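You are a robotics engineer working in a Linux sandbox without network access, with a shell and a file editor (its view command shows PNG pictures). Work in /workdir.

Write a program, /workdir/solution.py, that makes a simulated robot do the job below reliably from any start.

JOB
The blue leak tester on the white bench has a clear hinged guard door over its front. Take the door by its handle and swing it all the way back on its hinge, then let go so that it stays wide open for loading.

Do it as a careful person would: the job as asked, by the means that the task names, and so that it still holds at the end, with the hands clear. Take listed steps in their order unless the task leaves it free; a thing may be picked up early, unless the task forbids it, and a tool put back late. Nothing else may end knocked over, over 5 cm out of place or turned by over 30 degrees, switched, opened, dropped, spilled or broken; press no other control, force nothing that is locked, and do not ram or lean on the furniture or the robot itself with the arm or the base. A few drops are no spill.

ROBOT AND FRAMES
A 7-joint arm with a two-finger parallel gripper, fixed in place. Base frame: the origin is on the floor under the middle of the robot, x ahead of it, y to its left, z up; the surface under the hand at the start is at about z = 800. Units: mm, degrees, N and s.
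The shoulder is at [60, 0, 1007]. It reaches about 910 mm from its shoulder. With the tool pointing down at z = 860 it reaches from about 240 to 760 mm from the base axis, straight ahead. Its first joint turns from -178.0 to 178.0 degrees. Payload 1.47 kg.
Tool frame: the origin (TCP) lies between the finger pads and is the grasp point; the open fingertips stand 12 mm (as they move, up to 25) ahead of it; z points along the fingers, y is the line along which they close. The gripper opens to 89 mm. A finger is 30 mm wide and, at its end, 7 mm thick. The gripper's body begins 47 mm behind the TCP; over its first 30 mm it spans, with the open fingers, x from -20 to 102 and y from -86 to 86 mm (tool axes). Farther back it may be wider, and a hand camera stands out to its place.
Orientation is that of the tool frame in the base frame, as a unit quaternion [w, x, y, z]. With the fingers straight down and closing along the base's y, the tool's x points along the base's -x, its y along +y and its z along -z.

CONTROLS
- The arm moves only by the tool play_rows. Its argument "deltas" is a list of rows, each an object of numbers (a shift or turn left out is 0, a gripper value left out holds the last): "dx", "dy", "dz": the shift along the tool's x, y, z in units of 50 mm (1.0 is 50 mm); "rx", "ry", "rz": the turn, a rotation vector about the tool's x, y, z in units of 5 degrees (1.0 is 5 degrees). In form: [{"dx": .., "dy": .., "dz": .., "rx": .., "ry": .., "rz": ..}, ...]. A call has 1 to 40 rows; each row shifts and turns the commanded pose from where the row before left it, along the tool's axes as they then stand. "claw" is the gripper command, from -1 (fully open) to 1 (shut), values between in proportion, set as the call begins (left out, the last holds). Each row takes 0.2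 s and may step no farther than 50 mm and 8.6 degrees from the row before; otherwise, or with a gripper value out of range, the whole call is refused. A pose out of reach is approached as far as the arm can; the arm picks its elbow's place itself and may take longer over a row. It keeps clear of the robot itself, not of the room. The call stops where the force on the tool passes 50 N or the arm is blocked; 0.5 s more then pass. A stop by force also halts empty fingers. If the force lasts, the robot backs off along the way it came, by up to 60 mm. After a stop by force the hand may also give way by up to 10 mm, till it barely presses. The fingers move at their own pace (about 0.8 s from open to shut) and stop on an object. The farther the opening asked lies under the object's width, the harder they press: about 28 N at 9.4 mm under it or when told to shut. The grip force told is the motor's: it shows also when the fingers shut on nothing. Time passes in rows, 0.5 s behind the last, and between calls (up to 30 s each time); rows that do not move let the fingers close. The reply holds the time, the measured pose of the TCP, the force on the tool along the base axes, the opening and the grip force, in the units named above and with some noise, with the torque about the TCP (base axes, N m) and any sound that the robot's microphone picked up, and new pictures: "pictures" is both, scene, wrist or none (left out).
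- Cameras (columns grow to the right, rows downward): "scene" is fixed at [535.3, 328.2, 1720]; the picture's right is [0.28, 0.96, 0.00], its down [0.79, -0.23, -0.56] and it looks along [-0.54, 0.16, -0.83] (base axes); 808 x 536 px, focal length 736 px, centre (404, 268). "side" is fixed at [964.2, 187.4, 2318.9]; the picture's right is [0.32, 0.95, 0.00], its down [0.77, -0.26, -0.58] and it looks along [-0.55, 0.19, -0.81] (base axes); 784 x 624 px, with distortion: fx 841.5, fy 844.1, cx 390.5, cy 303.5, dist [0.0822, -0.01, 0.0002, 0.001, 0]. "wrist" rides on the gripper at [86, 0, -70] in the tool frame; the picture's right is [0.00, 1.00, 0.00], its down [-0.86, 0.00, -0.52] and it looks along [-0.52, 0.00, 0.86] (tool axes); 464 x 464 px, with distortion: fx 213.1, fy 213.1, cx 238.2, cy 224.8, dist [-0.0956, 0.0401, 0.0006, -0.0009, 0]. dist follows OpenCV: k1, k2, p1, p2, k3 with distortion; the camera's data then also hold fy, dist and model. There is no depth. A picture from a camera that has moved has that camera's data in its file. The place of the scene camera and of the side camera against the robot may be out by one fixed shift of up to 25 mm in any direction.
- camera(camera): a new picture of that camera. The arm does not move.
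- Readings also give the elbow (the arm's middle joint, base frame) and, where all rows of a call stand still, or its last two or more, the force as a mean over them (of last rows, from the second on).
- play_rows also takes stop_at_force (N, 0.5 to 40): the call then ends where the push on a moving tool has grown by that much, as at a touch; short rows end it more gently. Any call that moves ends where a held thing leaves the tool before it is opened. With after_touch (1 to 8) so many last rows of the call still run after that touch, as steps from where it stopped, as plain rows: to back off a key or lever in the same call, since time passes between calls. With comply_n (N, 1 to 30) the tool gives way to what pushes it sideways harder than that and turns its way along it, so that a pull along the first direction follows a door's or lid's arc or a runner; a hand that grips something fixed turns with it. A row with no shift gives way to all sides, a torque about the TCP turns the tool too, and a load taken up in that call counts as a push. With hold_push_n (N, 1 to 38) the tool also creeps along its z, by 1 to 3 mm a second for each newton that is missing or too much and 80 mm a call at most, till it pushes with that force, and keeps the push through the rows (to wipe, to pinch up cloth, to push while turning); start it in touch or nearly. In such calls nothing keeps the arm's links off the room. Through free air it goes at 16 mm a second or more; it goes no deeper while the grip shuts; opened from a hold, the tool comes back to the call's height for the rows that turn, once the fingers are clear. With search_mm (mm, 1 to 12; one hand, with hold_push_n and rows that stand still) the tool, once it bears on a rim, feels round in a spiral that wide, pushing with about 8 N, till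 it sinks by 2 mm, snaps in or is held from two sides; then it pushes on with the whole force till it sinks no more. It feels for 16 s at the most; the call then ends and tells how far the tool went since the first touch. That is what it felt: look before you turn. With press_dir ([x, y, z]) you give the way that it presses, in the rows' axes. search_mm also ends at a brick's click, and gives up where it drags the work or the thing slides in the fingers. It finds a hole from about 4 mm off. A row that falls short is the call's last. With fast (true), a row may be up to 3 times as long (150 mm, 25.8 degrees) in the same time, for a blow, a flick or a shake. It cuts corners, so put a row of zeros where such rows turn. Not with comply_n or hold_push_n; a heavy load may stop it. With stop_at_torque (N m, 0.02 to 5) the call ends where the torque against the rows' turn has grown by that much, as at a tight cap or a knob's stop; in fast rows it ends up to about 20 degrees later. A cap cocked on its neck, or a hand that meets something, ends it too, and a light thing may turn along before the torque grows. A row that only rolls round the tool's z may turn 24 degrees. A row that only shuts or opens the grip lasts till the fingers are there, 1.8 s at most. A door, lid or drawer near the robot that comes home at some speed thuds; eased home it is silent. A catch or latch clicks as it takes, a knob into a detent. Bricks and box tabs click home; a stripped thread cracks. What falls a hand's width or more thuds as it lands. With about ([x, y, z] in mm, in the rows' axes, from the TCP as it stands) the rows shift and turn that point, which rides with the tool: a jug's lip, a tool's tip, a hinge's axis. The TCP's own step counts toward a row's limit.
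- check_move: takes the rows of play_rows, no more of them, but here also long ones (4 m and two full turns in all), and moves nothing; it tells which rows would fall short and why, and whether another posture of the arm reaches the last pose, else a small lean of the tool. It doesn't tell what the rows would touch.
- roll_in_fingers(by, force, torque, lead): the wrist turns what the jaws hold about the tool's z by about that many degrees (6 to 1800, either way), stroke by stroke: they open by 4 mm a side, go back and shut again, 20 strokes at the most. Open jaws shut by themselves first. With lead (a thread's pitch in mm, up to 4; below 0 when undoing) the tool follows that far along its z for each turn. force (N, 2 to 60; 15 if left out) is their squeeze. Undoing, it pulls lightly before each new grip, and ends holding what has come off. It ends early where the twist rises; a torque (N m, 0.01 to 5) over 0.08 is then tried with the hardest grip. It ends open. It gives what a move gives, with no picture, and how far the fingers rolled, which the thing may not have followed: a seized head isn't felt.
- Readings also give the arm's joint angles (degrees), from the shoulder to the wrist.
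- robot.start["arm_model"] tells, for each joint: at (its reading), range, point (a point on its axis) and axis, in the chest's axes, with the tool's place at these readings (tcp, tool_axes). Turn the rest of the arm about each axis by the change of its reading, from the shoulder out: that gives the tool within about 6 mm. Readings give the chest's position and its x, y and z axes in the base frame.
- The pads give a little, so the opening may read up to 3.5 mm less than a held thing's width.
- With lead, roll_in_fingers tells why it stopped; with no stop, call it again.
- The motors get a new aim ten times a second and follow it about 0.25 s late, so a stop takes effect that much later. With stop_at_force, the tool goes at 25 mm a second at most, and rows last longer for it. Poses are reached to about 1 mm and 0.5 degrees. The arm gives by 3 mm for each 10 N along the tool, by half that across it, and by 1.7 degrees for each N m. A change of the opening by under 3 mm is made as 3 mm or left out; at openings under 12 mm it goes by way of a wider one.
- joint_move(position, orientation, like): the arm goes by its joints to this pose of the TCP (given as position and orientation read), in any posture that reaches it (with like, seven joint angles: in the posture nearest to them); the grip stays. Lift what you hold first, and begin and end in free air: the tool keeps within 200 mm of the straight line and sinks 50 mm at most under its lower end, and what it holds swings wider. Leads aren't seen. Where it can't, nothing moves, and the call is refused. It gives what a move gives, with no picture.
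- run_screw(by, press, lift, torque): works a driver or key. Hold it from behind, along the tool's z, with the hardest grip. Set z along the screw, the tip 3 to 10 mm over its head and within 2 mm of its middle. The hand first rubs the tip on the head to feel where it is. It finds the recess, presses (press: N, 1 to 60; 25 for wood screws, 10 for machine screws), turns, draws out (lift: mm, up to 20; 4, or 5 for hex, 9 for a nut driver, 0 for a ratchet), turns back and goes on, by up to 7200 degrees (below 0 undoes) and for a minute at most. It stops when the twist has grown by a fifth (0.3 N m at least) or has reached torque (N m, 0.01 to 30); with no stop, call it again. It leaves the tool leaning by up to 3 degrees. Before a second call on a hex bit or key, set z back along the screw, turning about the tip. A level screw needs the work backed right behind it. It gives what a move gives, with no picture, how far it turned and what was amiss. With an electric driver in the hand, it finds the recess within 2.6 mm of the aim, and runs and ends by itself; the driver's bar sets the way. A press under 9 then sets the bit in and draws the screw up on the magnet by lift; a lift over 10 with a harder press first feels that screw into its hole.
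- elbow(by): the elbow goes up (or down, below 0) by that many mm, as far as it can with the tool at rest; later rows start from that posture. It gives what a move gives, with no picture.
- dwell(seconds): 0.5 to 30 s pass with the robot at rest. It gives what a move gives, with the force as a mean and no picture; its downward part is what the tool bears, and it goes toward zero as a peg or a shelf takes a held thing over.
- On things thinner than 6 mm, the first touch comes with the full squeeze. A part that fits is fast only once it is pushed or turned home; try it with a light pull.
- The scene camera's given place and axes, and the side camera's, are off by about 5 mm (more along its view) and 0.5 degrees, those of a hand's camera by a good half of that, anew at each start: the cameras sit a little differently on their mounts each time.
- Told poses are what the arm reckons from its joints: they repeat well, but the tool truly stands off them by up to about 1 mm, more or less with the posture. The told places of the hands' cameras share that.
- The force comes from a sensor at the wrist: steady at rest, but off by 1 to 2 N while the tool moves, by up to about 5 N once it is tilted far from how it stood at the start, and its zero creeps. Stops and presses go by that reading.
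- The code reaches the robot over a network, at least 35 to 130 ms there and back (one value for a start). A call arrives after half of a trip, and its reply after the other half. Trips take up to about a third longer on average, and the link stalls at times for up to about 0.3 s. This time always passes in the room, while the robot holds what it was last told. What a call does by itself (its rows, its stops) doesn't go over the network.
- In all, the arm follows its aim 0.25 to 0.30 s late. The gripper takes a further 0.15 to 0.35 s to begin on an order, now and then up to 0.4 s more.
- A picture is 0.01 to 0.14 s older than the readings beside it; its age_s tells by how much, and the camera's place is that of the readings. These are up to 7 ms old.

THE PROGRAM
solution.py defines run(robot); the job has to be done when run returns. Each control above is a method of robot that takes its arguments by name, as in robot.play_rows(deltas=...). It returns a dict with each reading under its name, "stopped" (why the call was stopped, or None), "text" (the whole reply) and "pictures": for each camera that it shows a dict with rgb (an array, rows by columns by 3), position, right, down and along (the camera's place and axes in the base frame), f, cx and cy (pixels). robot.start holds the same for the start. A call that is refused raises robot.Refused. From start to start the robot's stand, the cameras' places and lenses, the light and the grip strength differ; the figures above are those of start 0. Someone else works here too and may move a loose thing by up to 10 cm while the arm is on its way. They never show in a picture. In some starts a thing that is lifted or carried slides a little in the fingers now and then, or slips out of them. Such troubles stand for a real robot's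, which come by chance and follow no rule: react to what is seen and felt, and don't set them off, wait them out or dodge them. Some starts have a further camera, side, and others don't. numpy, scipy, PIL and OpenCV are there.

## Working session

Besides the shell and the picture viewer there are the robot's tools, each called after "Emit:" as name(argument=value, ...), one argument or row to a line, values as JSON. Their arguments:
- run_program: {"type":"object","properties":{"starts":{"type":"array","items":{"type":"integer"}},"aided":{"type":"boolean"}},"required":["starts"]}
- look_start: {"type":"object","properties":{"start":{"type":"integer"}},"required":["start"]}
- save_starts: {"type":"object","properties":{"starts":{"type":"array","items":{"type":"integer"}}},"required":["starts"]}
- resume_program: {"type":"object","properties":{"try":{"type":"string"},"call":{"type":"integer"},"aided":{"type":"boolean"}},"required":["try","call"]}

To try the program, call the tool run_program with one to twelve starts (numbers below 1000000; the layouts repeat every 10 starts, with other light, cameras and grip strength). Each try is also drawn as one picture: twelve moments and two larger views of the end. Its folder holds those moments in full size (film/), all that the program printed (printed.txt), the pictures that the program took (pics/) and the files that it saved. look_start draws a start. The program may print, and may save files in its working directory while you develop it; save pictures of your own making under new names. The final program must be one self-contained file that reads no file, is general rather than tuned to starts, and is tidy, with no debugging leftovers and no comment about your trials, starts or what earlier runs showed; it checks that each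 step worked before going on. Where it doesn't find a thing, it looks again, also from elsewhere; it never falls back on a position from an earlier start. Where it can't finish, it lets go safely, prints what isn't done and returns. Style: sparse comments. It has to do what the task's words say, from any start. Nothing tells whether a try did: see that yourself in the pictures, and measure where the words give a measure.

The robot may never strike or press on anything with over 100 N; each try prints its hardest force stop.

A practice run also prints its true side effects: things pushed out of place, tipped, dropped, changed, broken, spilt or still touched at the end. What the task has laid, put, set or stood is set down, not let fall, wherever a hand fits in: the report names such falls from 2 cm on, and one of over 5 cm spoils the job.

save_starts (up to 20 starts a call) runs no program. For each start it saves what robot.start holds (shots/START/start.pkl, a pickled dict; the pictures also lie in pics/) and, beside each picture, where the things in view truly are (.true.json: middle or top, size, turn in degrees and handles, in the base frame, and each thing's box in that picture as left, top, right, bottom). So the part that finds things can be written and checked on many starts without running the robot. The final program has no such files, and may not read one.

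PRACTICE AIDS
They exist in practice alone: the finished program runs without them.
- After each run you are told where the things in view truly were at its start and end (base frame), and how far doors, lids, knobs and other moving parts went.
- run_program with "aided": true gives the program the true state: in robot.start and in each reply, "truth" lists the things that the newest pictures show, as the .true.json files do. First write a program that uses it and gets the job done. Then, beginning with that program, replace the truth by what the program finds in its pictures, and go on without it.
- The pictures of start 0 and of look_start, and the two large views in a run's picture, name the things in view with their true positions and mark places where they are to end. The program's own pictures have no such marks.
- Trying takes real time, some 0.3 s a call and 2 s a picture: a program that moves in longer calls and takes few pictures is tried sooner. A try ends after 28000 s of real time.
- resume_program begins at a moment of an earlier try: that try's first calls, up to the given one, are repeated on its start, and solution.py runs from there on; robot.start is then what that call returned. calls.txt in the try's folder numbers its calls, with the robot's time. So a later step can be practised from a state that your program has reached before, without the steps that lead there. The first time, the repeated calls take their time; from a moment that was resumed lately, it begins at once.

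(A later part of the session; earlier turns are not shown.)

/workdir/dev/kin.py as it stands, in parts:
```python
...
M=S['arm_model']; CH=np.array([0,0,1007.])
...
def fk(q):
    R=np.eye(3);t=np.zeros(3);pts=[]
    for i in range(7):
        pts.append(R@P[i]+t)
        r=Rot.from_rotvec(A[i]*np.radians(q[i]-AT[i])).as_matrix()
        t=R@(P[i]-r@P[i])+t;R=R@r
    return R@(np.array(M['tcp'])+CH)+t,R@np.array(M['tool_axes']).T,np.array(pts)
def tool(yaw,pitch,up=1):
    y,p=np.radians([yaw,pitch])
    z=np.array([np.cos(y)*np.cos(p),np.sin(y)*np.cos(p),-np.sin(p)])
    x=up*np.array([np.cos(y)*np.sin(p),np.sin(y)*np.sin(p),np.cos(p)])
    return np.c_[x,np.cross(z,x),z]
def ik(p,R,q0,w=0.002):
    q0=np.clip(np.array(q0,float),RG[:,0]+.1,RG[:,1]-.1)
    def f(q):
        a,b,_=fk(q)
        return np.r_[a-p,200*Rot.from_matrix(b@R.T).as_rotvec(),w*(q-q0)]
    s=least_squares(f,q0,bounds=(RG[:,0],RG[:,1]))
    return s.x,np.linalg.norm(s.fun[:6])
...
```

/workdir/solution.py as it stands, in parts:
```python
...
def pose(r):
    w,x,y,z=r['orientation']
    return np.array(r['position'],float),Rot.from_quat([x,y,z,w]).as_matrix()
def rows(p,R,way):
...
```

View /workdir/viz/w.png

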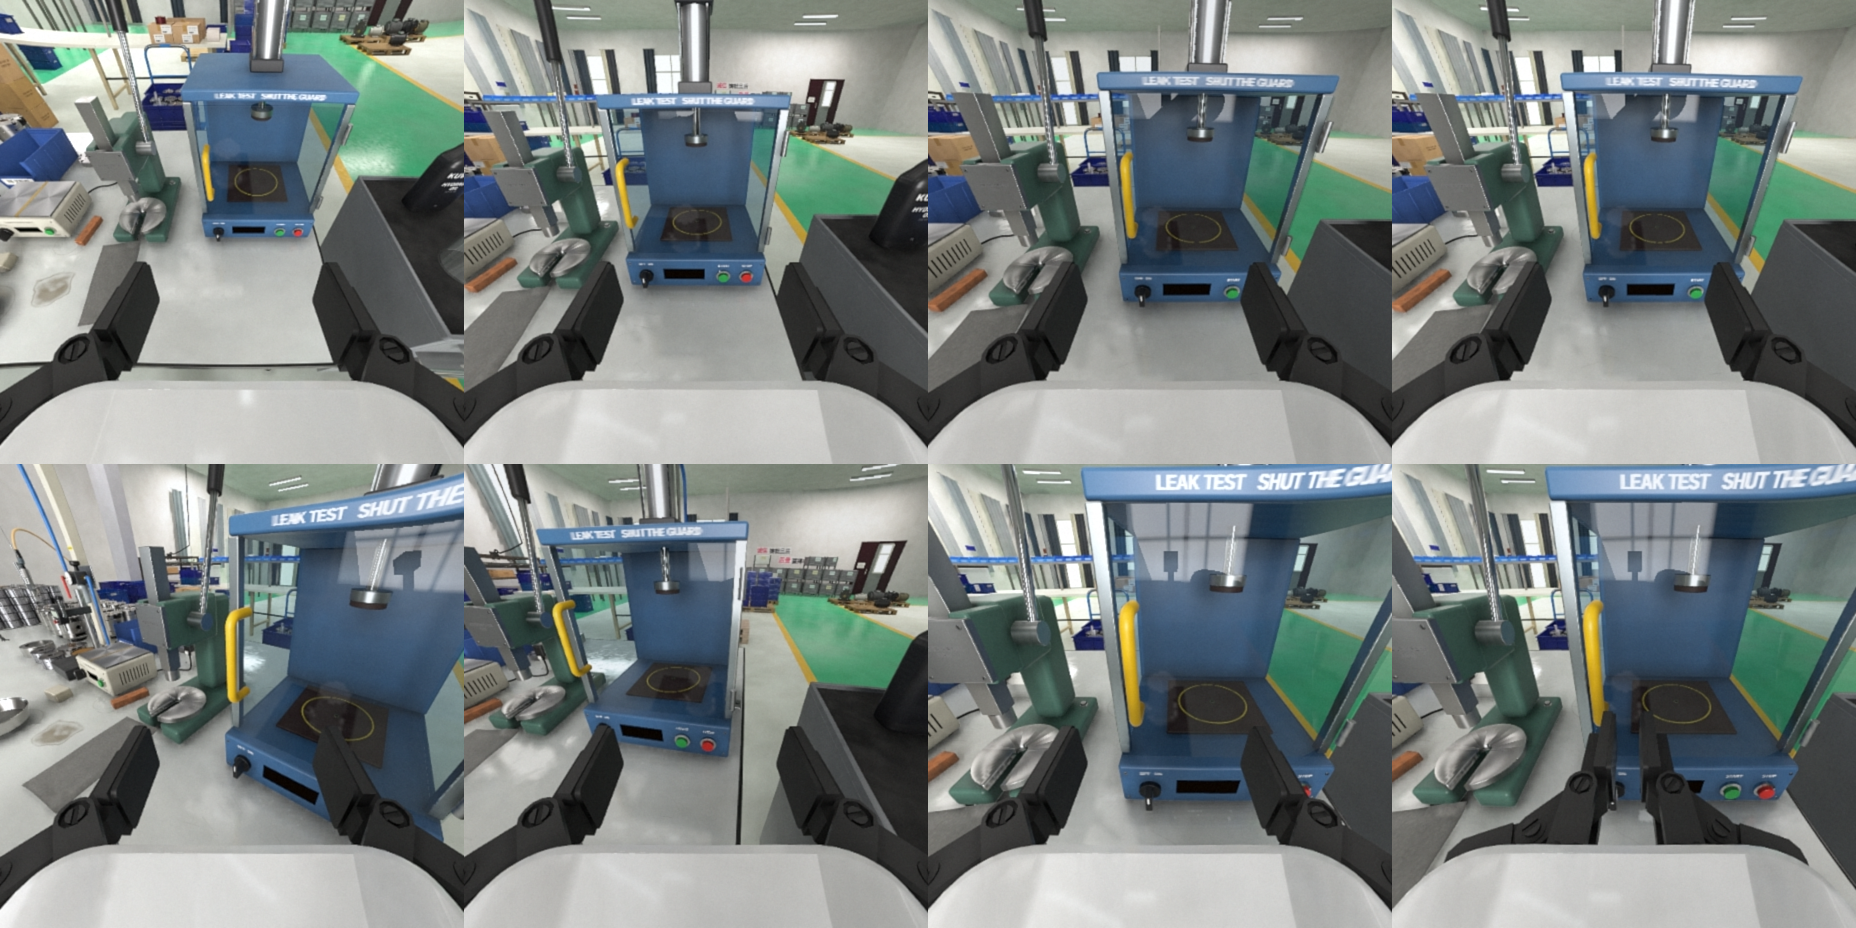

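View /workdir/runs/002_start0/film.png

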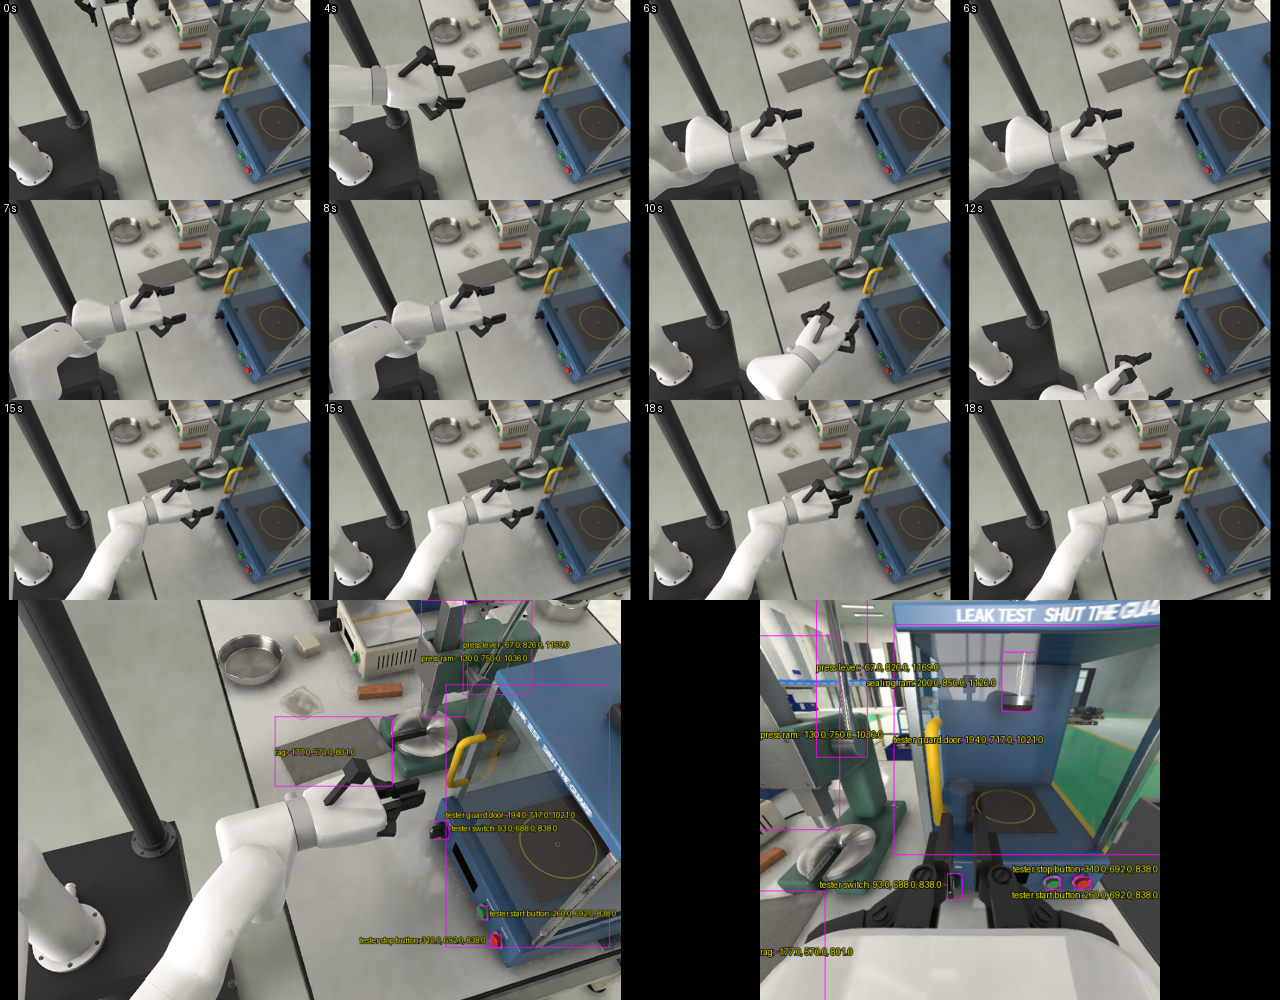

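```bash
cd /workdir; cat > dev/cam.py <<'E'
import json,cv2,numpy as np
def load(stem):
    c=json.load(open(stem+'.json')); c['rgb']=cv2.imread(stem+'.png')[:,:,::-1].copy()
    for k in('position','right','down','along'): c[k]=np.array(c[k],float)
    return c
def K(c): return np.array([[c['f'],0,c['cx']],[0,c.get('fy',c['f']),c['cy']],[0,0,1]])
def D(c): return np.array(c.get('dist',np.zeros(5)),float)
def proj(c,P):
    P=np.atleast_2d(P)-c['position']; Q=P@np.array([c['right'],c['down'],c['along']]).T
    return cv2.projectPoints(Q,np.zeros(3),np.zeros(3),K(c),D(c))[0][:,0]
def ray(c,uv):
    n=cv2.undistortPoints(np.array(uv,float).reshape(-1,1,2),K(c),D(c))[:,0]
    d=np.c_[n,np.ones(len(n))]@np.array([c['right'],c['down'],c['along']]); return d/np.linalg.norm(d,axis=1)[:,None]
def ortho(c,o,u,v,ur,vr,s=2):
    U,V=np.meshgrid(np.arange(ur[0],ur[1],1/s),np.arange(vr[1],vr[0],-1/s))
    P=np.array(o)+U[...,None]*np.array(u)+V[...,None]*np.array(v)
    uv=proj(c,P.reshape(-1,3)).reshape(*U.shape,2).astype('f4')
    im=cv2.remap(c['rgb'][:,:,::-1].copy(),uv[...,0],uv[...,1],cv2.INTER_CUBIC)
    for a in range(int(np.ceil(ur[0]/20))*20,ur[1],20):
        x=int((a-ur[0])*s);cv2.line(im,(x,0),(x,8),(0,0,255));cv2.putText(im,str(a),(x-10,20),0,.35,(0,0,255))
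    for a in range(int(np.ceil(vr[0]/20))*20,vr[1],20):
        y=int((vr[1]-a)*s);cv2.line(im,(0,y),(8,y),(0,0,255));cv2.putText(im,str(a),(10,y+4),0,.35,(0,0,255))
    return im
E
python3 -c "
import sys;sys.path.insert(0,'dev')
from cam import *
d='runs/002_start0/pics/'
a=[ortho(load(d+s),[0,719,0],[1,0,0],[0,0,1],(20,390),(790,1230),1.7) for s in ('005_wrist','006_wrist','003_wrist')]
b=[ortho(load(s),[85,0,0],[0,1,0],[0,0,1],(640,766),(950,1100),5) for s in (d+'005_wrist',d+'006_wrist','shots/10/pics/000_scene')]
A=np.hstack(a);B=np.hstack(b);w=min(A.shape[1],B.shape[1])
cv2.imwrite('viz/o.png',np.vstack([A[:,:w],B[:,:w]]))
"
```

```text
(no output)
```

View /workdir/viz/o.png

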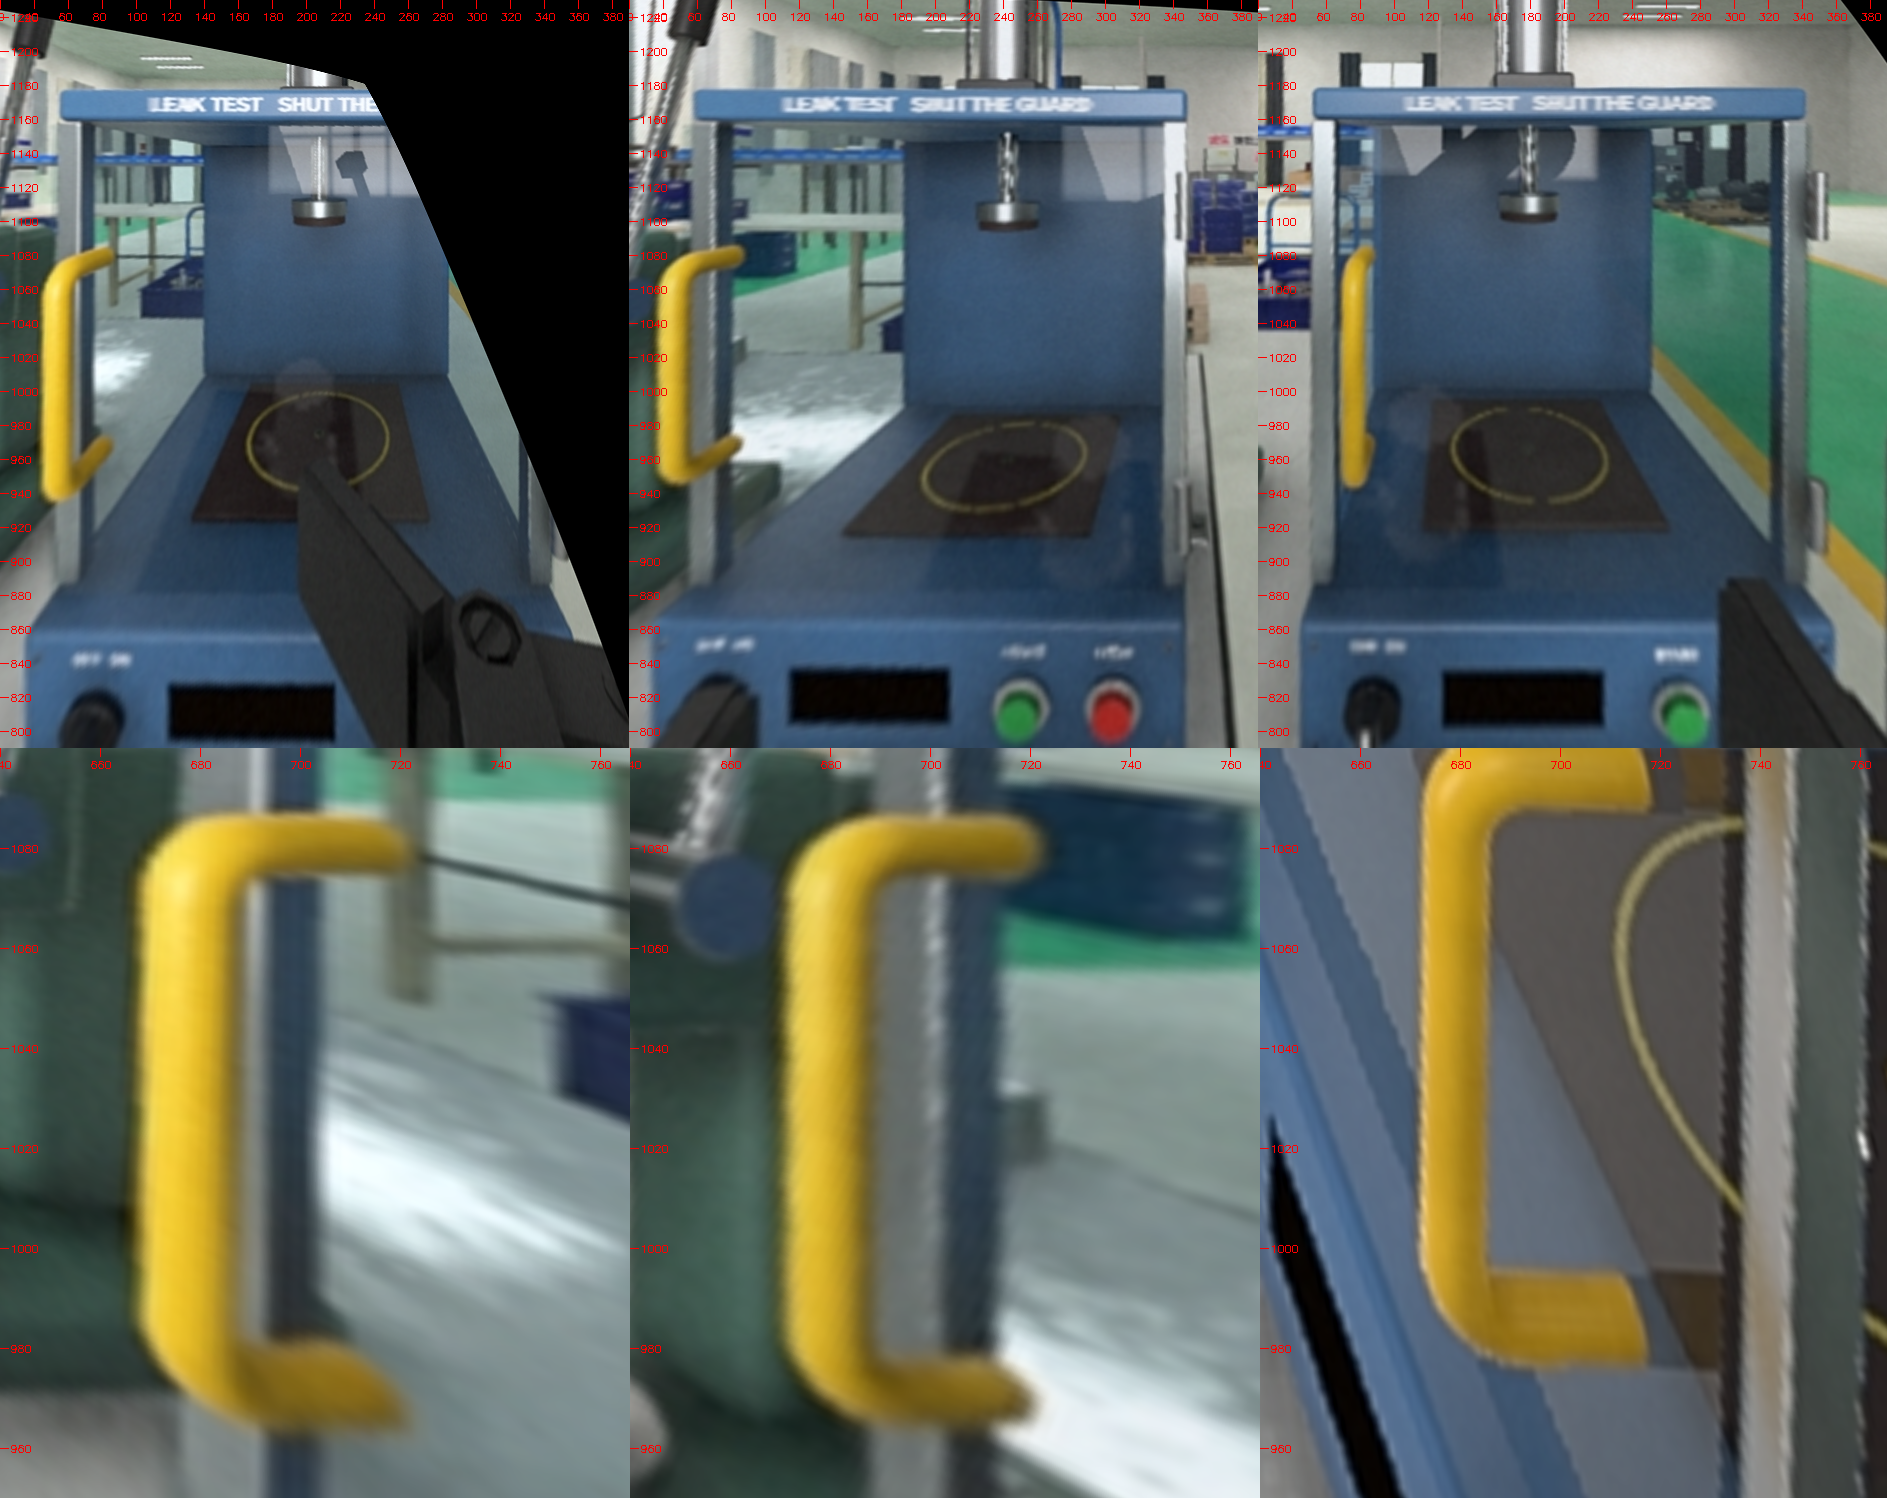

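```bash
cd /workdir; cat > dev/t1.py <<'E'
from cam import *
def tri(obs):
    A=np.zeros((3,3));b=np.zeros(3)
    for s,uv in obs:
        c=load(s);d=ray(c,uv)[0];M=np.eye(3)-np.outer(d,d);A+=M;b+=M@c['position']
    return np.linalg.solve(A,b).round()
S='/workdir/shots/%d/pics/000_%s'
print('cap',tri([(S%(0,'side'),(689,530)),(S%(10,'scene'),(242,103))]))
print('jug',tri([(S%(0,'side'),(555,580)),(S%(10,'scene'),(367,152))]))
print('trolley corner',tri([(S%(0,'side'),(431,560)),(S%(10,'scene'),(455,270))]))
print('pole base',tri([(S%(0,'side'),(226,353)),(S%(0,'scene'),(183,320))]))
print('bench corner',tri([(S%(0,'side'),(387,512)),(S%(10,'scene'),(477,392))]))
E
cd dev; python3 t1.py
cat > t2.py <<'E'
from kin import *
np.set_printoptions(precision=0,suppress=True,linewidth=150)
for q0,pitch,sched in (([60,70,80,100,0,-40,-80],0,([0,20,100,115],[-5,0,72,75])),([70,30,40,100,30,-20,-80],20,([0,20,100,115],[-5,0,72,75])),([90,50,10,100,150,40,-150],0,([0,20,100,115],[-10,0,72,75]))):
    for hinge in ([348,715],[298,765],[298,665]):
        print(hinge,q0,pitch)
        q=q0
        for th in range(0,116,5):
            r=Rot.from_euler('z',th,degrees=True).apply([-263,-34,0])+[*hinge,1025]
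            rel=np.interp(th,*sched)
            q,e=ik(r,tool(90+th-rel,pitch),q)
            if th%20==0 or th==115:print(th,q,round(e,1),fk(q)[2][3],fk(q)[2][5])
E
python3 t2.py
```

```text
cap [ 671.  746. 1128.]
jug [ 658.  553. 1056.]
trolley corner [531. 410. 923.]
pole base [-71. 169. 792.]
bench corner [386. 378. 811.]
[348, 715] [60, 70, 80, 100, 0, -40, -80] 0
0 [ 30.  75.  82. 120.  -1. -55. -73.] 0.0 [ 280.  189. 1074.] [  34.  429. 1002.]
20 [  3.  80.  86. 140. -12. -33. -71.] 0.0 [ 346.   66. 1056.] [ 129.  337. 1000.]
40 [-19.  84.  88. 149. -17. -19. -71.] 0.0 [ 353.  -47. 1034.] [ 194.  264. 1001.]
60 [-37.  92.  90. 147. -18.   4. -73.] 0.0 [ 326. -133.  998.] [ 280.  215. 1003.]
80 [-40.  96.  92. 133. -16.  24. -76.] 0.0 [ 316. -149.  978.] [ 378.  196. 1007.]
100 [-32.  97.  95. 111. -13.  40. -79.] 0.0 [ 335. -110.  976.] [ 477.  209. 1011.]
115 [-11.  95.  98.  73.  -9.  69. -84.] 0.0 [357.  -7. 990.] [ 591.  253. 1016.]
[298, 765] [60, 70, 80, 100, 0, -40, -80] 0
0 [ 44.  76.  80. 107.   1. -54. -74.] 0.0 [ 230.  237. 1068.] [ -16.  479. 1004.]
20 [ 18.  78.  85. 130.  -9. -38. -71.] 0.0 [ 319.  137. 1061.] [  79.  387. 1001.]
40 [ -3.  81.  87. 143. -14. -29. -71.] 0.0 [ 352.   36. 1050.] [ 144.  314. 1000.]
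60 [-23.  88.  89. 145. -17.  -9. -72.] 0.0 [ 350.  -64. 1018.] [ 230.  265. 1002.]
80 [-31.  94.  91. 135. -17.  12. -75.] 0.0 [ 338. -104.  989.] [ 328.  246. 1005.]
100 [-26.  96.  94. 116. -15.  29. -78.] 0.0 [345. -81. 979.] [ 427.  259. 1009.]
115 [ -9.  95.  97.  81. -10.  59. -83.] 0.0 [357.   6. 986.] [ 541.  303. 1015.]
[298, 665] [60, 70, 80, 100, 0, -40, -80] 0
0 [ 32.  73.  83. 130.   1. -66. -72.] 0.0 [ 271.  194. 1085.] [ -16.  379. 1002.]
20 [  3.  76.  87. 151. -10. -45. -71.] 0.0 [ 342.   66. 1074.] [  80.  287. 1000.]
40 [-24.  81.  89. 162. -16. -28. -70.] 0.0 [ 346.  -68. 1051.] [144. 214. 999.]
60 [-47.  90.  89. 161. -19.   0. -72.] 0.0 [ 298. -179. 1003.] [ 230.  165. 1002.]
80 [-53.  96.  91. 148. -17.  22. -75.] 0.0 [ 278. -200.  975.] [ 328.  146. 1005.]
100 [-45.  98.  93. 127. -14.  37. -77.] 0.0 [ 304. -167.  970.] [ 428.  159. 1008.]
115 [-27.  97.  97.  96. -10.  62. -81.] 0.0 [344. -85. 977.] [ 541.  204. 1014.]
[348, 715] [70, 30, 40, 100, 30, -20, -80] 20
0 [ 35.  39.  68. 119.  25. -33. -55.] 0.0 [ 195.  153. 1224.] [  45.  430. 1068.]
20 [ -1.  49.  91. 137.   8. -19. -59.] 0.0 [ 281.   48. 1201.] [ 135.  340. 1073.]
40 [-25.  56. 100. 147.   3.  -7. -63.] 0.0 [ 297.  -52. 1179.] [ 197.  269. 1077.]
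60 [-40.  63. 100. 144.  -1.  11. -68.] 0.0 [ 292. -124. 1147.] [ 280.  221. 1083.]
80 [-41.  67.  96. 131.  -3.  28. -74.] 0.0 [ 297. -137. 1124.] [ 375.  203. 1089.]
100 [-32.  70.  90. 109.  -4.  42. -77.] 0.0 [ 322.  -99. 1107.] [ 473.  217. 1094.]
115 [-10.  75.  85.  71.  -5.  71. -83.] 0.0 [ 349.    2. 1079.] [ 583.  262. 1100.]
[298, 765] [70, 30, 40, 100, 30, -20, -80] 20
0 [ 55.  40.  55. 105.  33. -32. -57.] 0.0 [ 146.  198. 1212.] [  -7.  480. 1071.]
20 [ 17.  46.  82. 128.  11. -22. -57.] 0.0 [ 250.  111. 1207.] [  87.  390. 1071.]
40 [ -8.  51.  94. 141.   6. -15. -60.] 0.0 [ 290.   20. 1195.] [ 149.  318. 1073.]
60 [-26.  59.  98. 143.   1.  -0. -65.] 0.0 [ 304.  -62. 1165.] [ 232.  270. 1079.]
80 [-32.  64.  95. 133.  -2.  17. -71.] 0.0 [ 310.  -94. 1137.] [ 327.  252. 1086.]
100 [-26.  68.  90. 113.  -3.  33. -75.] 0.0 [ 328.  -70. 1117.] [ 424.  267. 1091.]
115 [ -7.  73.  85.  78.  -5.  61. -81.] 0.0 [ 347.   15. 1085.] [ 534.  312. 1098.]
[298, 665] [70, 30, 40, 100, 30, -20, -80] 20
0 [ 33.  32.  73. 130.  27. -40. -48.] 0.0 [ 173.  135. 1247.] [   0.  378. 1062.]
20 [ -7.  44.  99. 149.   8. -26. -53.] 0.0 [ 264.   27. 1222.] [  90.  290. 1066.]
40 [-34.  55. 109. 160.   2. -13. -57.] 0.0 [ 278.  -87. 1190.] [ 151.  218. 1071.]
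60 [-52.  65. 108. 158.  -2.   8. -65.] 0.0 [ 260. -174. 1143.] [ 232.  170. 1079.]
80 [-54.  70. 102. 145.  -4.  26. -71.] 0.0 [ 260. -191. 1118.] [ 326.  153. 1086.]
100 [-45.  71.  95. 125.  -5.  39. -76.] 0.0 [ 292. -158. 1107.] [ 424.  167. 1092.]
115 [-26.  74.  90.  94.  -6.  63. -81.] 0.0 [ 336.  -78. 1086.] [ 534.  212. 1099.]
[348, 715] [90, 50, 10, 100, 150, 40, -150] 0
0 [  83.   16.    1.  116.  157.   45. -164.] 0.0 [  76.  132. 1273.] [ 107.  434. 1098.]
20 [  76.    5.   -3.  133.  135.   58. -152.] 0.0 [  81.   74. 1295.] [ 163.  349. 1092.]
40 [  69.   -2.  -10.  142.  120.   67. -147.] 0.0 [  82.   34. 1302.] [ 222.  275. 1089.]
60 [  61.    0.  -18.  140.  105.   78. -142.] 0.0 [  99.   37. 1300.] [ 303.  226. 1085.]
80 [  54.   12.  -24.  127.   97.   91. -138.] 0.0 [ 142.   76. 1283.] [ 398.  206. 1081.]
100 [  47.   28.  -24.  105.   97.  100. -131.] 0.0 [ 200.  117. 1242.] [ 493.  217. 1075.]
115 [  37.   52.  -21.   68.   97.  111. -119.] 0.0 [ 278.  144. 1150.] [ 598.  259. 1062.]
[298, 765] [90, 50, 10, 100, 150, 40, -150] 0
0 [  88.   24.    2.  104.  164.   40. -168.] 0.0 [  64.  169. 1252.] [  62.  485. 1099.]
20 [  82.   11.    0.  124.  143.   52. -155.] 0.0 [  76.  108. 1284.] [ 117.  400. 1094.]
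40 [  76.    2.   -5.  137.  130.   61. -150.] 0.0 [  80.   60. 1298.] [ 175.  327. 1091.]
60 [  68.    1.  -13.  139.  115.   71. -144.] 0.0 [  93.   49. 1299.] [ 255.  277. 1087.]
80 [  60.   10.  -19.  129.  103.   83. -139.] 0.0 [ 125.   79. 1287.] [ 349.  256. 1082.]
100 [  53.   25.  -22.  110.  100.   92. -133.] 0.0 [ 176.  123. 1252.] [ 444.  268. 1076.]
115 [  45.   47.  -20.   76.   98.  105. -121.] 0.0 [ 249.  162. 1171.] [ 549.  310. 1064.]
[298, 665] [90, 50, 10, 100, 150, 40, -150] 0
0 [  86.    8.    4.  128.  165.   46. -170.] 0.0 [  64.   91. 1290.] [  65.  386. 1100.]
20 [  81.   -6.   -1.  145.  142.   56. -156.] 0.0 [  65.   24. 1304.] [ 118.  301. 1095.]
40 [  73.  -15.  -10.  155.  123.   63. -149.] 0.0 [  61.  -28. 1303.] [ 175.  227. 1090.]
60 [  64.  -13.  -21.  154.  103.   74. -144.] 0.0 [  68.  -27. 1303.] [ 255.  176. 1086.]
80 [  58.    0.  -29.  140.   92.   89. -141.] 0.0 [ 107.   26. 1300.] [ 351.  157. 1084.]
100 [  52.   18.  -31.  121.   92.  101. -137.] 0.0 [ 164.   88. 1272.] [ 447.  169. 1080.]
115 [  43.   39.  -27.   90.   92.  115. -128.] 0.0 [ 238.  133. 1205.] [ 553.  214. 1072.]
```

```bash
cd /workdir; cat > solution.py <<'E'
import numpy as np
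from scipy.spatial.transform import Rotation as Rot
np.set_printoptions(precision=1,suppress=True,linewidth=170)
def tool(yaw,pitch=0):
    y,p=np.radians([yaw,pitch])
    z=np.array([np.cos(y)*np.cos(p),np.sin(y)*np.cos(p),-np.sin(p)])
    x=np.array([np.cos(y)*np.sin(p),np.sin(y)*np.sin(p),np.cos(p)])
    return np.c_[x,np.cross(z,x),z]
def quat(R):
    x,y,z,w=Rot.from_matrix(R).as_quat(); return [w,x,y,z]
def pose(r):
    w,x,y,z=r['orientation']
    return np.array(r['position'],float),Rot.from_quat([x,y,z,w]).as_matrix()
def rows(p,R,way,step=35):
    out=[]
    for p1,R1 in way:
        rv=Rot.from_matrix(R.T@R1).as_rotvec()
        n=int(max(1,np.ceil(np.linalg.norm(p1-p)/step),np.ceil(np.degrees(np.linalg.norm(rv))/7)))
        d=(p1-p)/n
        for i in range(n):
            s=R.T@d/50; t=np.degrees(rv/n)/5
            out.append(dict(zip(('dx','dy','dz','rx','ry','rz'),map(float,[*s,*t]))))
            R=R@Rot.from_rotvec(rv/n).as_matrix()
        p=p1
    return out
def rz(a): return Rot.from_euler('z',a,degrees=True).as_matrix()
def show(n,r):
    p,R=pose(r)
    d=[t for t in r.get('truth',[]) if 'door' in t['name']]
    print(n,r['clock'],p,'yaw %.1f'%np.degrees(np.arctan2(R[1,2],R[0,2])),'F',r.get('mean force',r['force']),'M',r['moment'],'w',r['gripper_width'],r['grasp_force'],'q',r['joint angles'],r['stopped'],[(t['now'],(R.T@(np.array(t['handles'][0])-p))) for t in d],[l for l in r['text'].split('\n') if 'reach' in l or 'sound' in l or 'heard' in l])
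def run(robot):
    r=robot.start
    d=[t for t in r['truth'] if 'door' in t['name']][0]
    h=np.array(d['handles'][0]);c=np.array(d['pivot']);c[2]=h[2]
    r=robot.joint_move(position=[120,430,1180],orientation=quat(tool(115,10)),like=[75,0,0,130,140,60,-150]);show('jm',r)
    def go(way,step=35,**k):
        nonlocal r
        r=robot.play_rows(deltas=rows(*pose(r),way,step)+[{},{}],**k);show('go',r)
    go([],pictures='wrist')
    go([(np.array([-20,470,1130.]),tool(105,0))],pictures='wrist')
    go([(np.array([220,450,1080.]),tool(120,0))],pictures='wrist')
    R=tool(105)
    go([(h-80*R[:,2],R)],pictures='wrist',claw=0)
    go([(h,R)],step=10,stop_at_force=8,pictures='wrist')
    go([(h,R)]*5,claw=1,pictures='wrist')
    print(r['text'])
    rel=lambda th:np.interp(th,[0,8,95],[-15,-15,75])
    P=lambda th:(c+rz(th)@(h-c),tool(90+th-rel(th)))
    for a,b in ((0,3),(3,10),(10,25),(25,40),(40,55),(55,70),(70,85),(85,100),(100,110)):
        go([P(t) for t in np.linspace(a,b,int((b-a)/1.5)+1)[1:]],pictures='wrist',stop_at_force=25)
    go([P(t) for t in np.arange(111,122,1)],pictures='both',stop_at_force=6)
    print(r['text'])
    p,R=pose(r)
    go([(p,R)]*4,claw=0.4,pictures='wrist')
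    go([(p-90*R[:,2],R)],step=10,stop_at_force=8,pictures='both')
    r=robot.dwell(seconds=3)
    go([],pictures='both')
    robot.camera(camera='side')
E
```

```text
(no output)
```

Emit:
run_program(
  starts=[0],
  aided=true,
)

```text
start 0: the program ran to its end; ended at 60 s after 22 calls; force stops 0; side effects: none; picture: runs/003_start0/film.png
truly, at the start (base frame, mm): tester guard door middle [194.0, 717.0, 1021.0], turned to 0.0 degrees (shut 0.0, open 115.0); press ram middle [-130.0, 750.0, 1036.0], slid to 0.0 (shut 0.0, open 44.0); press lever middle [-67.0, 826.0, 1169.0], turned to 0.0 degrees (shut 0.0, open 120.0)
truly, at the end (base frame, mm): tester guard door middle [411.0, 574.0, 1021.0], turned to 114.9 degrees (shut 0.0, open 115.0); measuring jug middle [670.0, 550.0, 962.0], turned -20.0 degrees; hydraulic oil bottle middle [670.0, 750.0, 1001.0], turned 5.0 degrees; lid middle [670.0, 750.0, 1105.0], turned 5.0 degrees; tester stop button middle [310.0, 692.0, 838.0], slid to -0.0 (shut 0.0, open 3.0); top tool cabinet drawer middle [860.0, 536.0, 789.0], slid to 0.0 (shut 0.0, open 375.0); tester start button middle [260.0, 692.0, 838.0], slid to -0.0 (shut 0.0, open 3.0)
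truly, parts that move: tester guard door turns from 0 (shut) to 115 (open) degrees: 0 at the start, 0 to 114.9 on the way, 114.9 at the end; press ram slides from 0 (shut) to 44 (open) mm: 0 at the start, 0 to 0 on the way, 0 at the end; press lever turns from 0 (shut) to 120 (open) degrees: 0 at the start, 0 to 0 on the way, 0 at the end; tester switch turns from 0 (shut) to 90 (open) degrees: 0 at the start, 0 to 0 on the way, 0 at the end; sealing ram slides from 0 (shut) to 85 (open) mm: -0 at the start, -0 to -0 on the way, -0 at the end; tester start button slides from 0 (shut) to 3 (open) mm: -0 at the start, -0 to -0 on the way, -0 at the end; tester stop button slides from 0 (shut) to 3 (open) mm: -0 at the start, -0 to -0 on the way, -0 at the end; top tool cabinet drawer slides from 0 (shut) to 375 (open) mm: 0 at the start, 0 to 0 on the way, 0 at the end
.6, 66.4, -147.0] None [(40.5, array([-0.4, -0.2, -3.2]))] []
go 32.5 [ 224.1  482.5 1025.3] yaw 111.7 F [8.01, 14.37, 0.19] M [0.32, 0.05, 0.63] w 11.6 28.1 q [68.6, -2.5, -20.5, 142.8, 110.4, 73.0, -144.1] None [(55.2, array([-0.3,  0.8, -3. ]))] []
go 36.4 [ 286.5  457.9 1025.4] yaw 110.9 F [5.45, 18.02, 0.64] M [0.39, 0.02, 0.62] w 11.6 28.1 q [62.4, 2.5, -24.9, 138.1, 103.7, 80.6, -141.8] None [(69.5, array([-0.4,  1.1, -1.4]))] []
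go 40.3 [ 355.6  449.3 1025.3] yaw 110.4 F [1.25, 14.21, 2.2] M [0.76, -0.15, 0.51] w 11.6 28.2 q [60.7, 12.1, -31.7, 128.1, 101.4, 88.9, -138.4] None [(84.4, array([-0.3,  0.6,  0.5]))] []
go 44.2 [ 426.8  459.9 1025.3] yaw 115.1 F [-0.85, 9.07, 4.65] M [0.76, -0.09, 0.48] w 11.6 27.9 q [54.3, 28.0, -32.8, 108.8, 100.7, 100.6, -132.2] None [(100.0, array([-0.3,  1.1,  1.8]))] []
go 47.0 [ 470.9  477.9 1025.5] yaw 125.0 F [-0.99, 6.8, 5.78] M [0.65, -0.08, 0.48] w 11.6 27.8 q [45.4, 43.7, -29.3, 84.3, 100.0, 110.7, -124.4] None [(110.2, array([-0.5,  1.3,  1.7]))] []
go 49.0 [ 490.1  489.  1025.3] yaw 130.4 F [1.8, 0.3, 0.2] M [0.38, -0.02, 0.5] w 11.6 27.5 q [40.3, 52.9, -26.6, 67.8, 100.6, 114.4, -118.8] stopped in row 7: the force on the tool changed by as much as was asked; the commanded pose now lies on the row's line, as far along as the tool got [(114.9, array([-0.3,  1.2,  1.6]))] []
clock: 49.0
position: [490.1, 489.0, 1025.3]
orientation: [-0.64, 0.295, 0.644, 0.298]
force: [1.8, 0.3, 0.2]
moment: [0.38, -0.02, 0.5]
gripper_width: 11.6
grasp_force: 27.5
joint angles: [40.3, 52.9, -26.6, 67.8, 100.6, 114.4, -118.8]
elbow: [275.1, 152.0, 1145.9]
joints allow a turn about the tool's z of: [290.0, -60.0]
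chest position: [-0.0, -0.1, 1007.0]
chest axes: [[1.0, 0.0, 0.0001], [0.0, 1.0, 0.0001], [-0.0001, -0.0001, 1.0]]
stopped in row 7: the force on the tool changed by as much as was asked; the commanded pose now lies on the row's line, as far along as the tool got
go 51.2 [ 490.2  488.9 1025.6] yaw 130.3 F [2.2, 1.23, -1.3] M [0.16, 0.2, 0.39] w 26.1 0.0 q [40.3, 52.9, -26.6, 67.8, 100.5, 114.4, -118.5] None [(114.9, array([-0.6,  1.2,  1.7]))] []
go 55.8 [ 548.7  420.3 1025.2] yaw 130.3 F [2.27, 1.33, -1.4] M [0.15, 0.2, 0.44] w 26.1 0.0 q [28.4, 60.9, -25.0, 53.3, 100.4, 120.8, -113.8] None [(114.9, array([-0.2,  1. , 91.9]))] []
go 60.4 [ 548.7  420.4 1025.1] yaw 130.3 F [2.27, 1.34, -1.46] M [0.14, 0.18, 0.42] w 26.1 0.0 q [28.5, 60.9, -25.1, 53.3, 100.4, 120.8, -113.8] None [(114.9, array([-0.1,  1. , 91.8]))] []
```

```bash
cd /workdir; cut -c1-260 runs/003_start0/printed.txt | grep -E '^(go|jm)'; ls runs/003_start0/pics | grep wrist.png | tr '\n' ' '; python3 -c "
import cv2,glob,numpy as np
f=sorted(glob.glob('runs/003_start0/pics/*wrist.png'))[1:]
print(len(f))
ims=[cv2.resize(cv2.imread(x),(380,380),interpolation=cv2.INTER_AREA) for x in f]
while len(ims)%5: ims.append(ims[0]*0)
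cv2.imwrite('viz/w.png',np.vstack([np.hstack(ims[i:i+5]) for i in range(0,len(ims),5)]))"
```

```text
jm 2.6 [ 120.4  429.5 1179.7] yaw 115.2 F [2.0, 1.1, -1.3] M [0.12, 0.17, 0.37] w 88.8 0.1 q [44.0, -40.7, 12.1, 146.5, 95.0, 62.6, -103.3] None [(0.0, array([-110. ,   74.8,  266. ]))] []
go 3.6 [ 120.   429.6 1179.9] yaw 115.2 F [1.97, 1.12, -1.32] M [0.12, 0.16, 0.35] w 88.8 0.0 q [44.0, -40.8, 12.1, 146.5, 95.0, 62.6, -103.2] None [(0.0, array([-110.3,   75.1,  265.8]))] []
go 6.4 [ -19.5  470.7 1130.1] yaw 104.9 F [1.83, 1.32, -1.56] M [0.19, 0.08, 0.4] w 88.8 0.0 q [83.9, -33.5, 13.9, 148.8, 160.6, 28.7, -155.1] None [(0.0, array([-105.1,  155.2,  176.3]))] []
go 9.0 [ 219.2  449.4 1079.2] yaw 119.7 F [2.09, 1.34, -1.24] M [0.15, 0.15, 0.38] w 88.8 0.0 q [69.3, -10.0, -26.2, 141.1, 96.1, 76.8, -133.2] None [(0.0, array([-53.5,  -1.6, 267.8]))] []
go 11.2 [ 105.3  604.  1025.5] yaw 105.1 F [2.24, 1.63, -1.72] M [0.22, 0.08, 0.4] w 44.9 0.2 q [83.5, 5.1, -6.4, 132.5, 144.4, 53.9, -156.2] None [(0.0, array([-0.7,  0.4, 79.6]))] []
go 15.3 [  84.5  681.  1025. ] yaw 105.2 F [2.24, 1.11, -1.57] M [0.2, 0.08, 0.39] w 44.9 0.0 q [89.1, 17.2, -7.6, 116.3, 148.5, 49.1, -155.4] None [(0.0, array([ 0. ,  0.5, -0.1]))] []
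go 17.3 [  85.3  680.7 1025.6] yaw 104.9 F [2.49, 1.01, -1.35] M [-0.47, 0.17, 0.47] w 11.6 28.0 q [89.2, 17.0, -7.6, 116.3, 148.7, 48.7, -155.6] None [(0.0, array([-0.6, -0.2,  0.4]))] []
go 18.8 [  87.3  667.7 1025.3] yaw 107.9 F [3.36, 2.84, 0.15] M [0.06, 0.14, 0.5] w 11.6 28.2 q [87.8, 15.5, -7.9, 118.8, 143.3, 51.5, -152.6] None [(2.9, array([-0.3, -0.2,  0.4]))] []
go 21.1 [  94.8  636.4 1025.6] yaw 113.2 F [4.13, 2.66, 1.55] M [0.05, 0.13, 0.59] w 11.6 28.0 q [84.8, 12.0, -9.0, 124.2, 134.2, 57.5, -148.6] None [(9.9, array([-0.6,  0. , -0.4]))] []
go 24.9 [ 124.   573.3 1025.4] yaw 112.5 F [4.92, 4.1, 1.35] M [0.15, 0.09, 0.59] w 11.6 27.8 q [80.7, 3.2, -11.2, 135.6, 129.0, 61.6, -148.8] None [(25.2, array([-0.4, -0.5, -1.2]))] []
go 28.7 [ 169.   521.  1025.4] yaw 111.9 F [6.44, 7.19, 0.19] M [0.35, 0.06, 0.61] w 11.2 27.8 q [75.1, -2.4, -15.3, 142.3, 120.6, 66.4, -147.0] None [(40.5, array([-0.4, -0.2, -3.2]))] []
go 32.5 [ 224.1  482.5 1025.3] yaw 111.7 F [8.01, 14.37, 0.19] M [0.32, 0.05, 0.63] w 11.6 28.1 q [68.6, -2.5, -20.5, 142.8, 110.4, 73.0, -144.1] None [(55.2, array([-0.3,  0.8, -3. ]))] []
go 36.4 [ 286.5  457.9 1025.4] yaw 110.9 F [5.45, 18.02, 0.64] M [0.39, 0.02, 0.62] w 11.6 28.1 q [62.4, 2.5, -24.9, 138.1, 103.7, 80.6, -141.8] None [(69.5, array([-0.4,  1.1, -1.4]))] []
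go 40.3 [ 355.6  449.3 1025.3] yaw 110.4 F [1.25, 14.21, 2.2] M [0.76, -0.15, 0.51] w 11.6 28.2 q [60.7, 12.1, -31.7, 128.1, 101.4, 88.9, -138.4] None [(84.4, array([-0.3,  0.6,  0.5]))] []
go 44.2 [ 426.8  459.9 1025.3] yaw 115.1 F [-0.85, 9.07, 4.65] M [0.76, -0.09, 0.48] w 11.6 27.9 q [54.3, 28.0, -32.8, 108.8, 100.7, 100.6, -132.2] None [(100.0, array([-0.3,  1.1,  1.8]))] []
go 47.0 [ 470.9  477.9 1025.5] yaw 125.0 F [-0.99, 6.8, 5.78] M [0.65, -0.08, 0.48] w 11.6 27.8 q [45.4, 43.7, -29.3, 84.3, 100.0, 110.7, -124.4] None [(110.2, array([-0.5,  1.3,  1.7]))] []
go 49.0 [ 490.1  489.  1025.3] yaw 130.4 F [1.8, 0.3, 0.2] M [0.38, -0.02, 0.5] w 11.6 27.5 q [40.3, 52.9, -26.6, 67.8, 100.6, 114.4, -118.8] stopped in row 7: the force on the tool changed by as much as was asked; the commanded pose now lies on the row's line
go 51.2 [ 490.2  488.9 1025.6] yaw 130.3 F [2.2, 1.23, -1.3] M [0.16, 0.2, 0.39] w 26.1 0.0 q [40.3, 52.9, -26.6, 67.8, 100.5, 114.4, -118.5] None [(114.9, array([-0.6,  1.2,  1.7]))] []
go 55.8 [ 548.7  420.3 1025.2] yaw 130.3 F [2.27, 1.33, -1.4] M [0.15, 0.2, 0.44] w 26.1 0.0 q [28.4, 60.9, -25.0, 53.3, 100.4, 120.8, -113.8] None [(114.9, array([-0.2,  1. , 91.9]))] []
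go 60.4 [ 548.7  420.4 1025.1] yaw 130.3 F [2.27, 1.34, -1.46] M [0.14, 0.18, 0.42] w 26.1 0.0 q [28.5, 60.9, -25.1, 53.3, 100.4, 120.8, -113.8] None [(114.9, array([-0.1,  1. , 91.8]))] []
000_wrist.png 002_wrist.png 003_wrist.png 005_wrist.png 006_wrist.png 007_wrist.png 009_wrist.png 010_wrist.png 011_wrist.png 013_wrist.png 014_wrist.png 016_wrist.png 017_wrist.png 019_wrist.png 020_wrist.png 022_wrist.png 023_wrist.png 024_wrist.png 025_wrist.png 027_wrist.png 19
```

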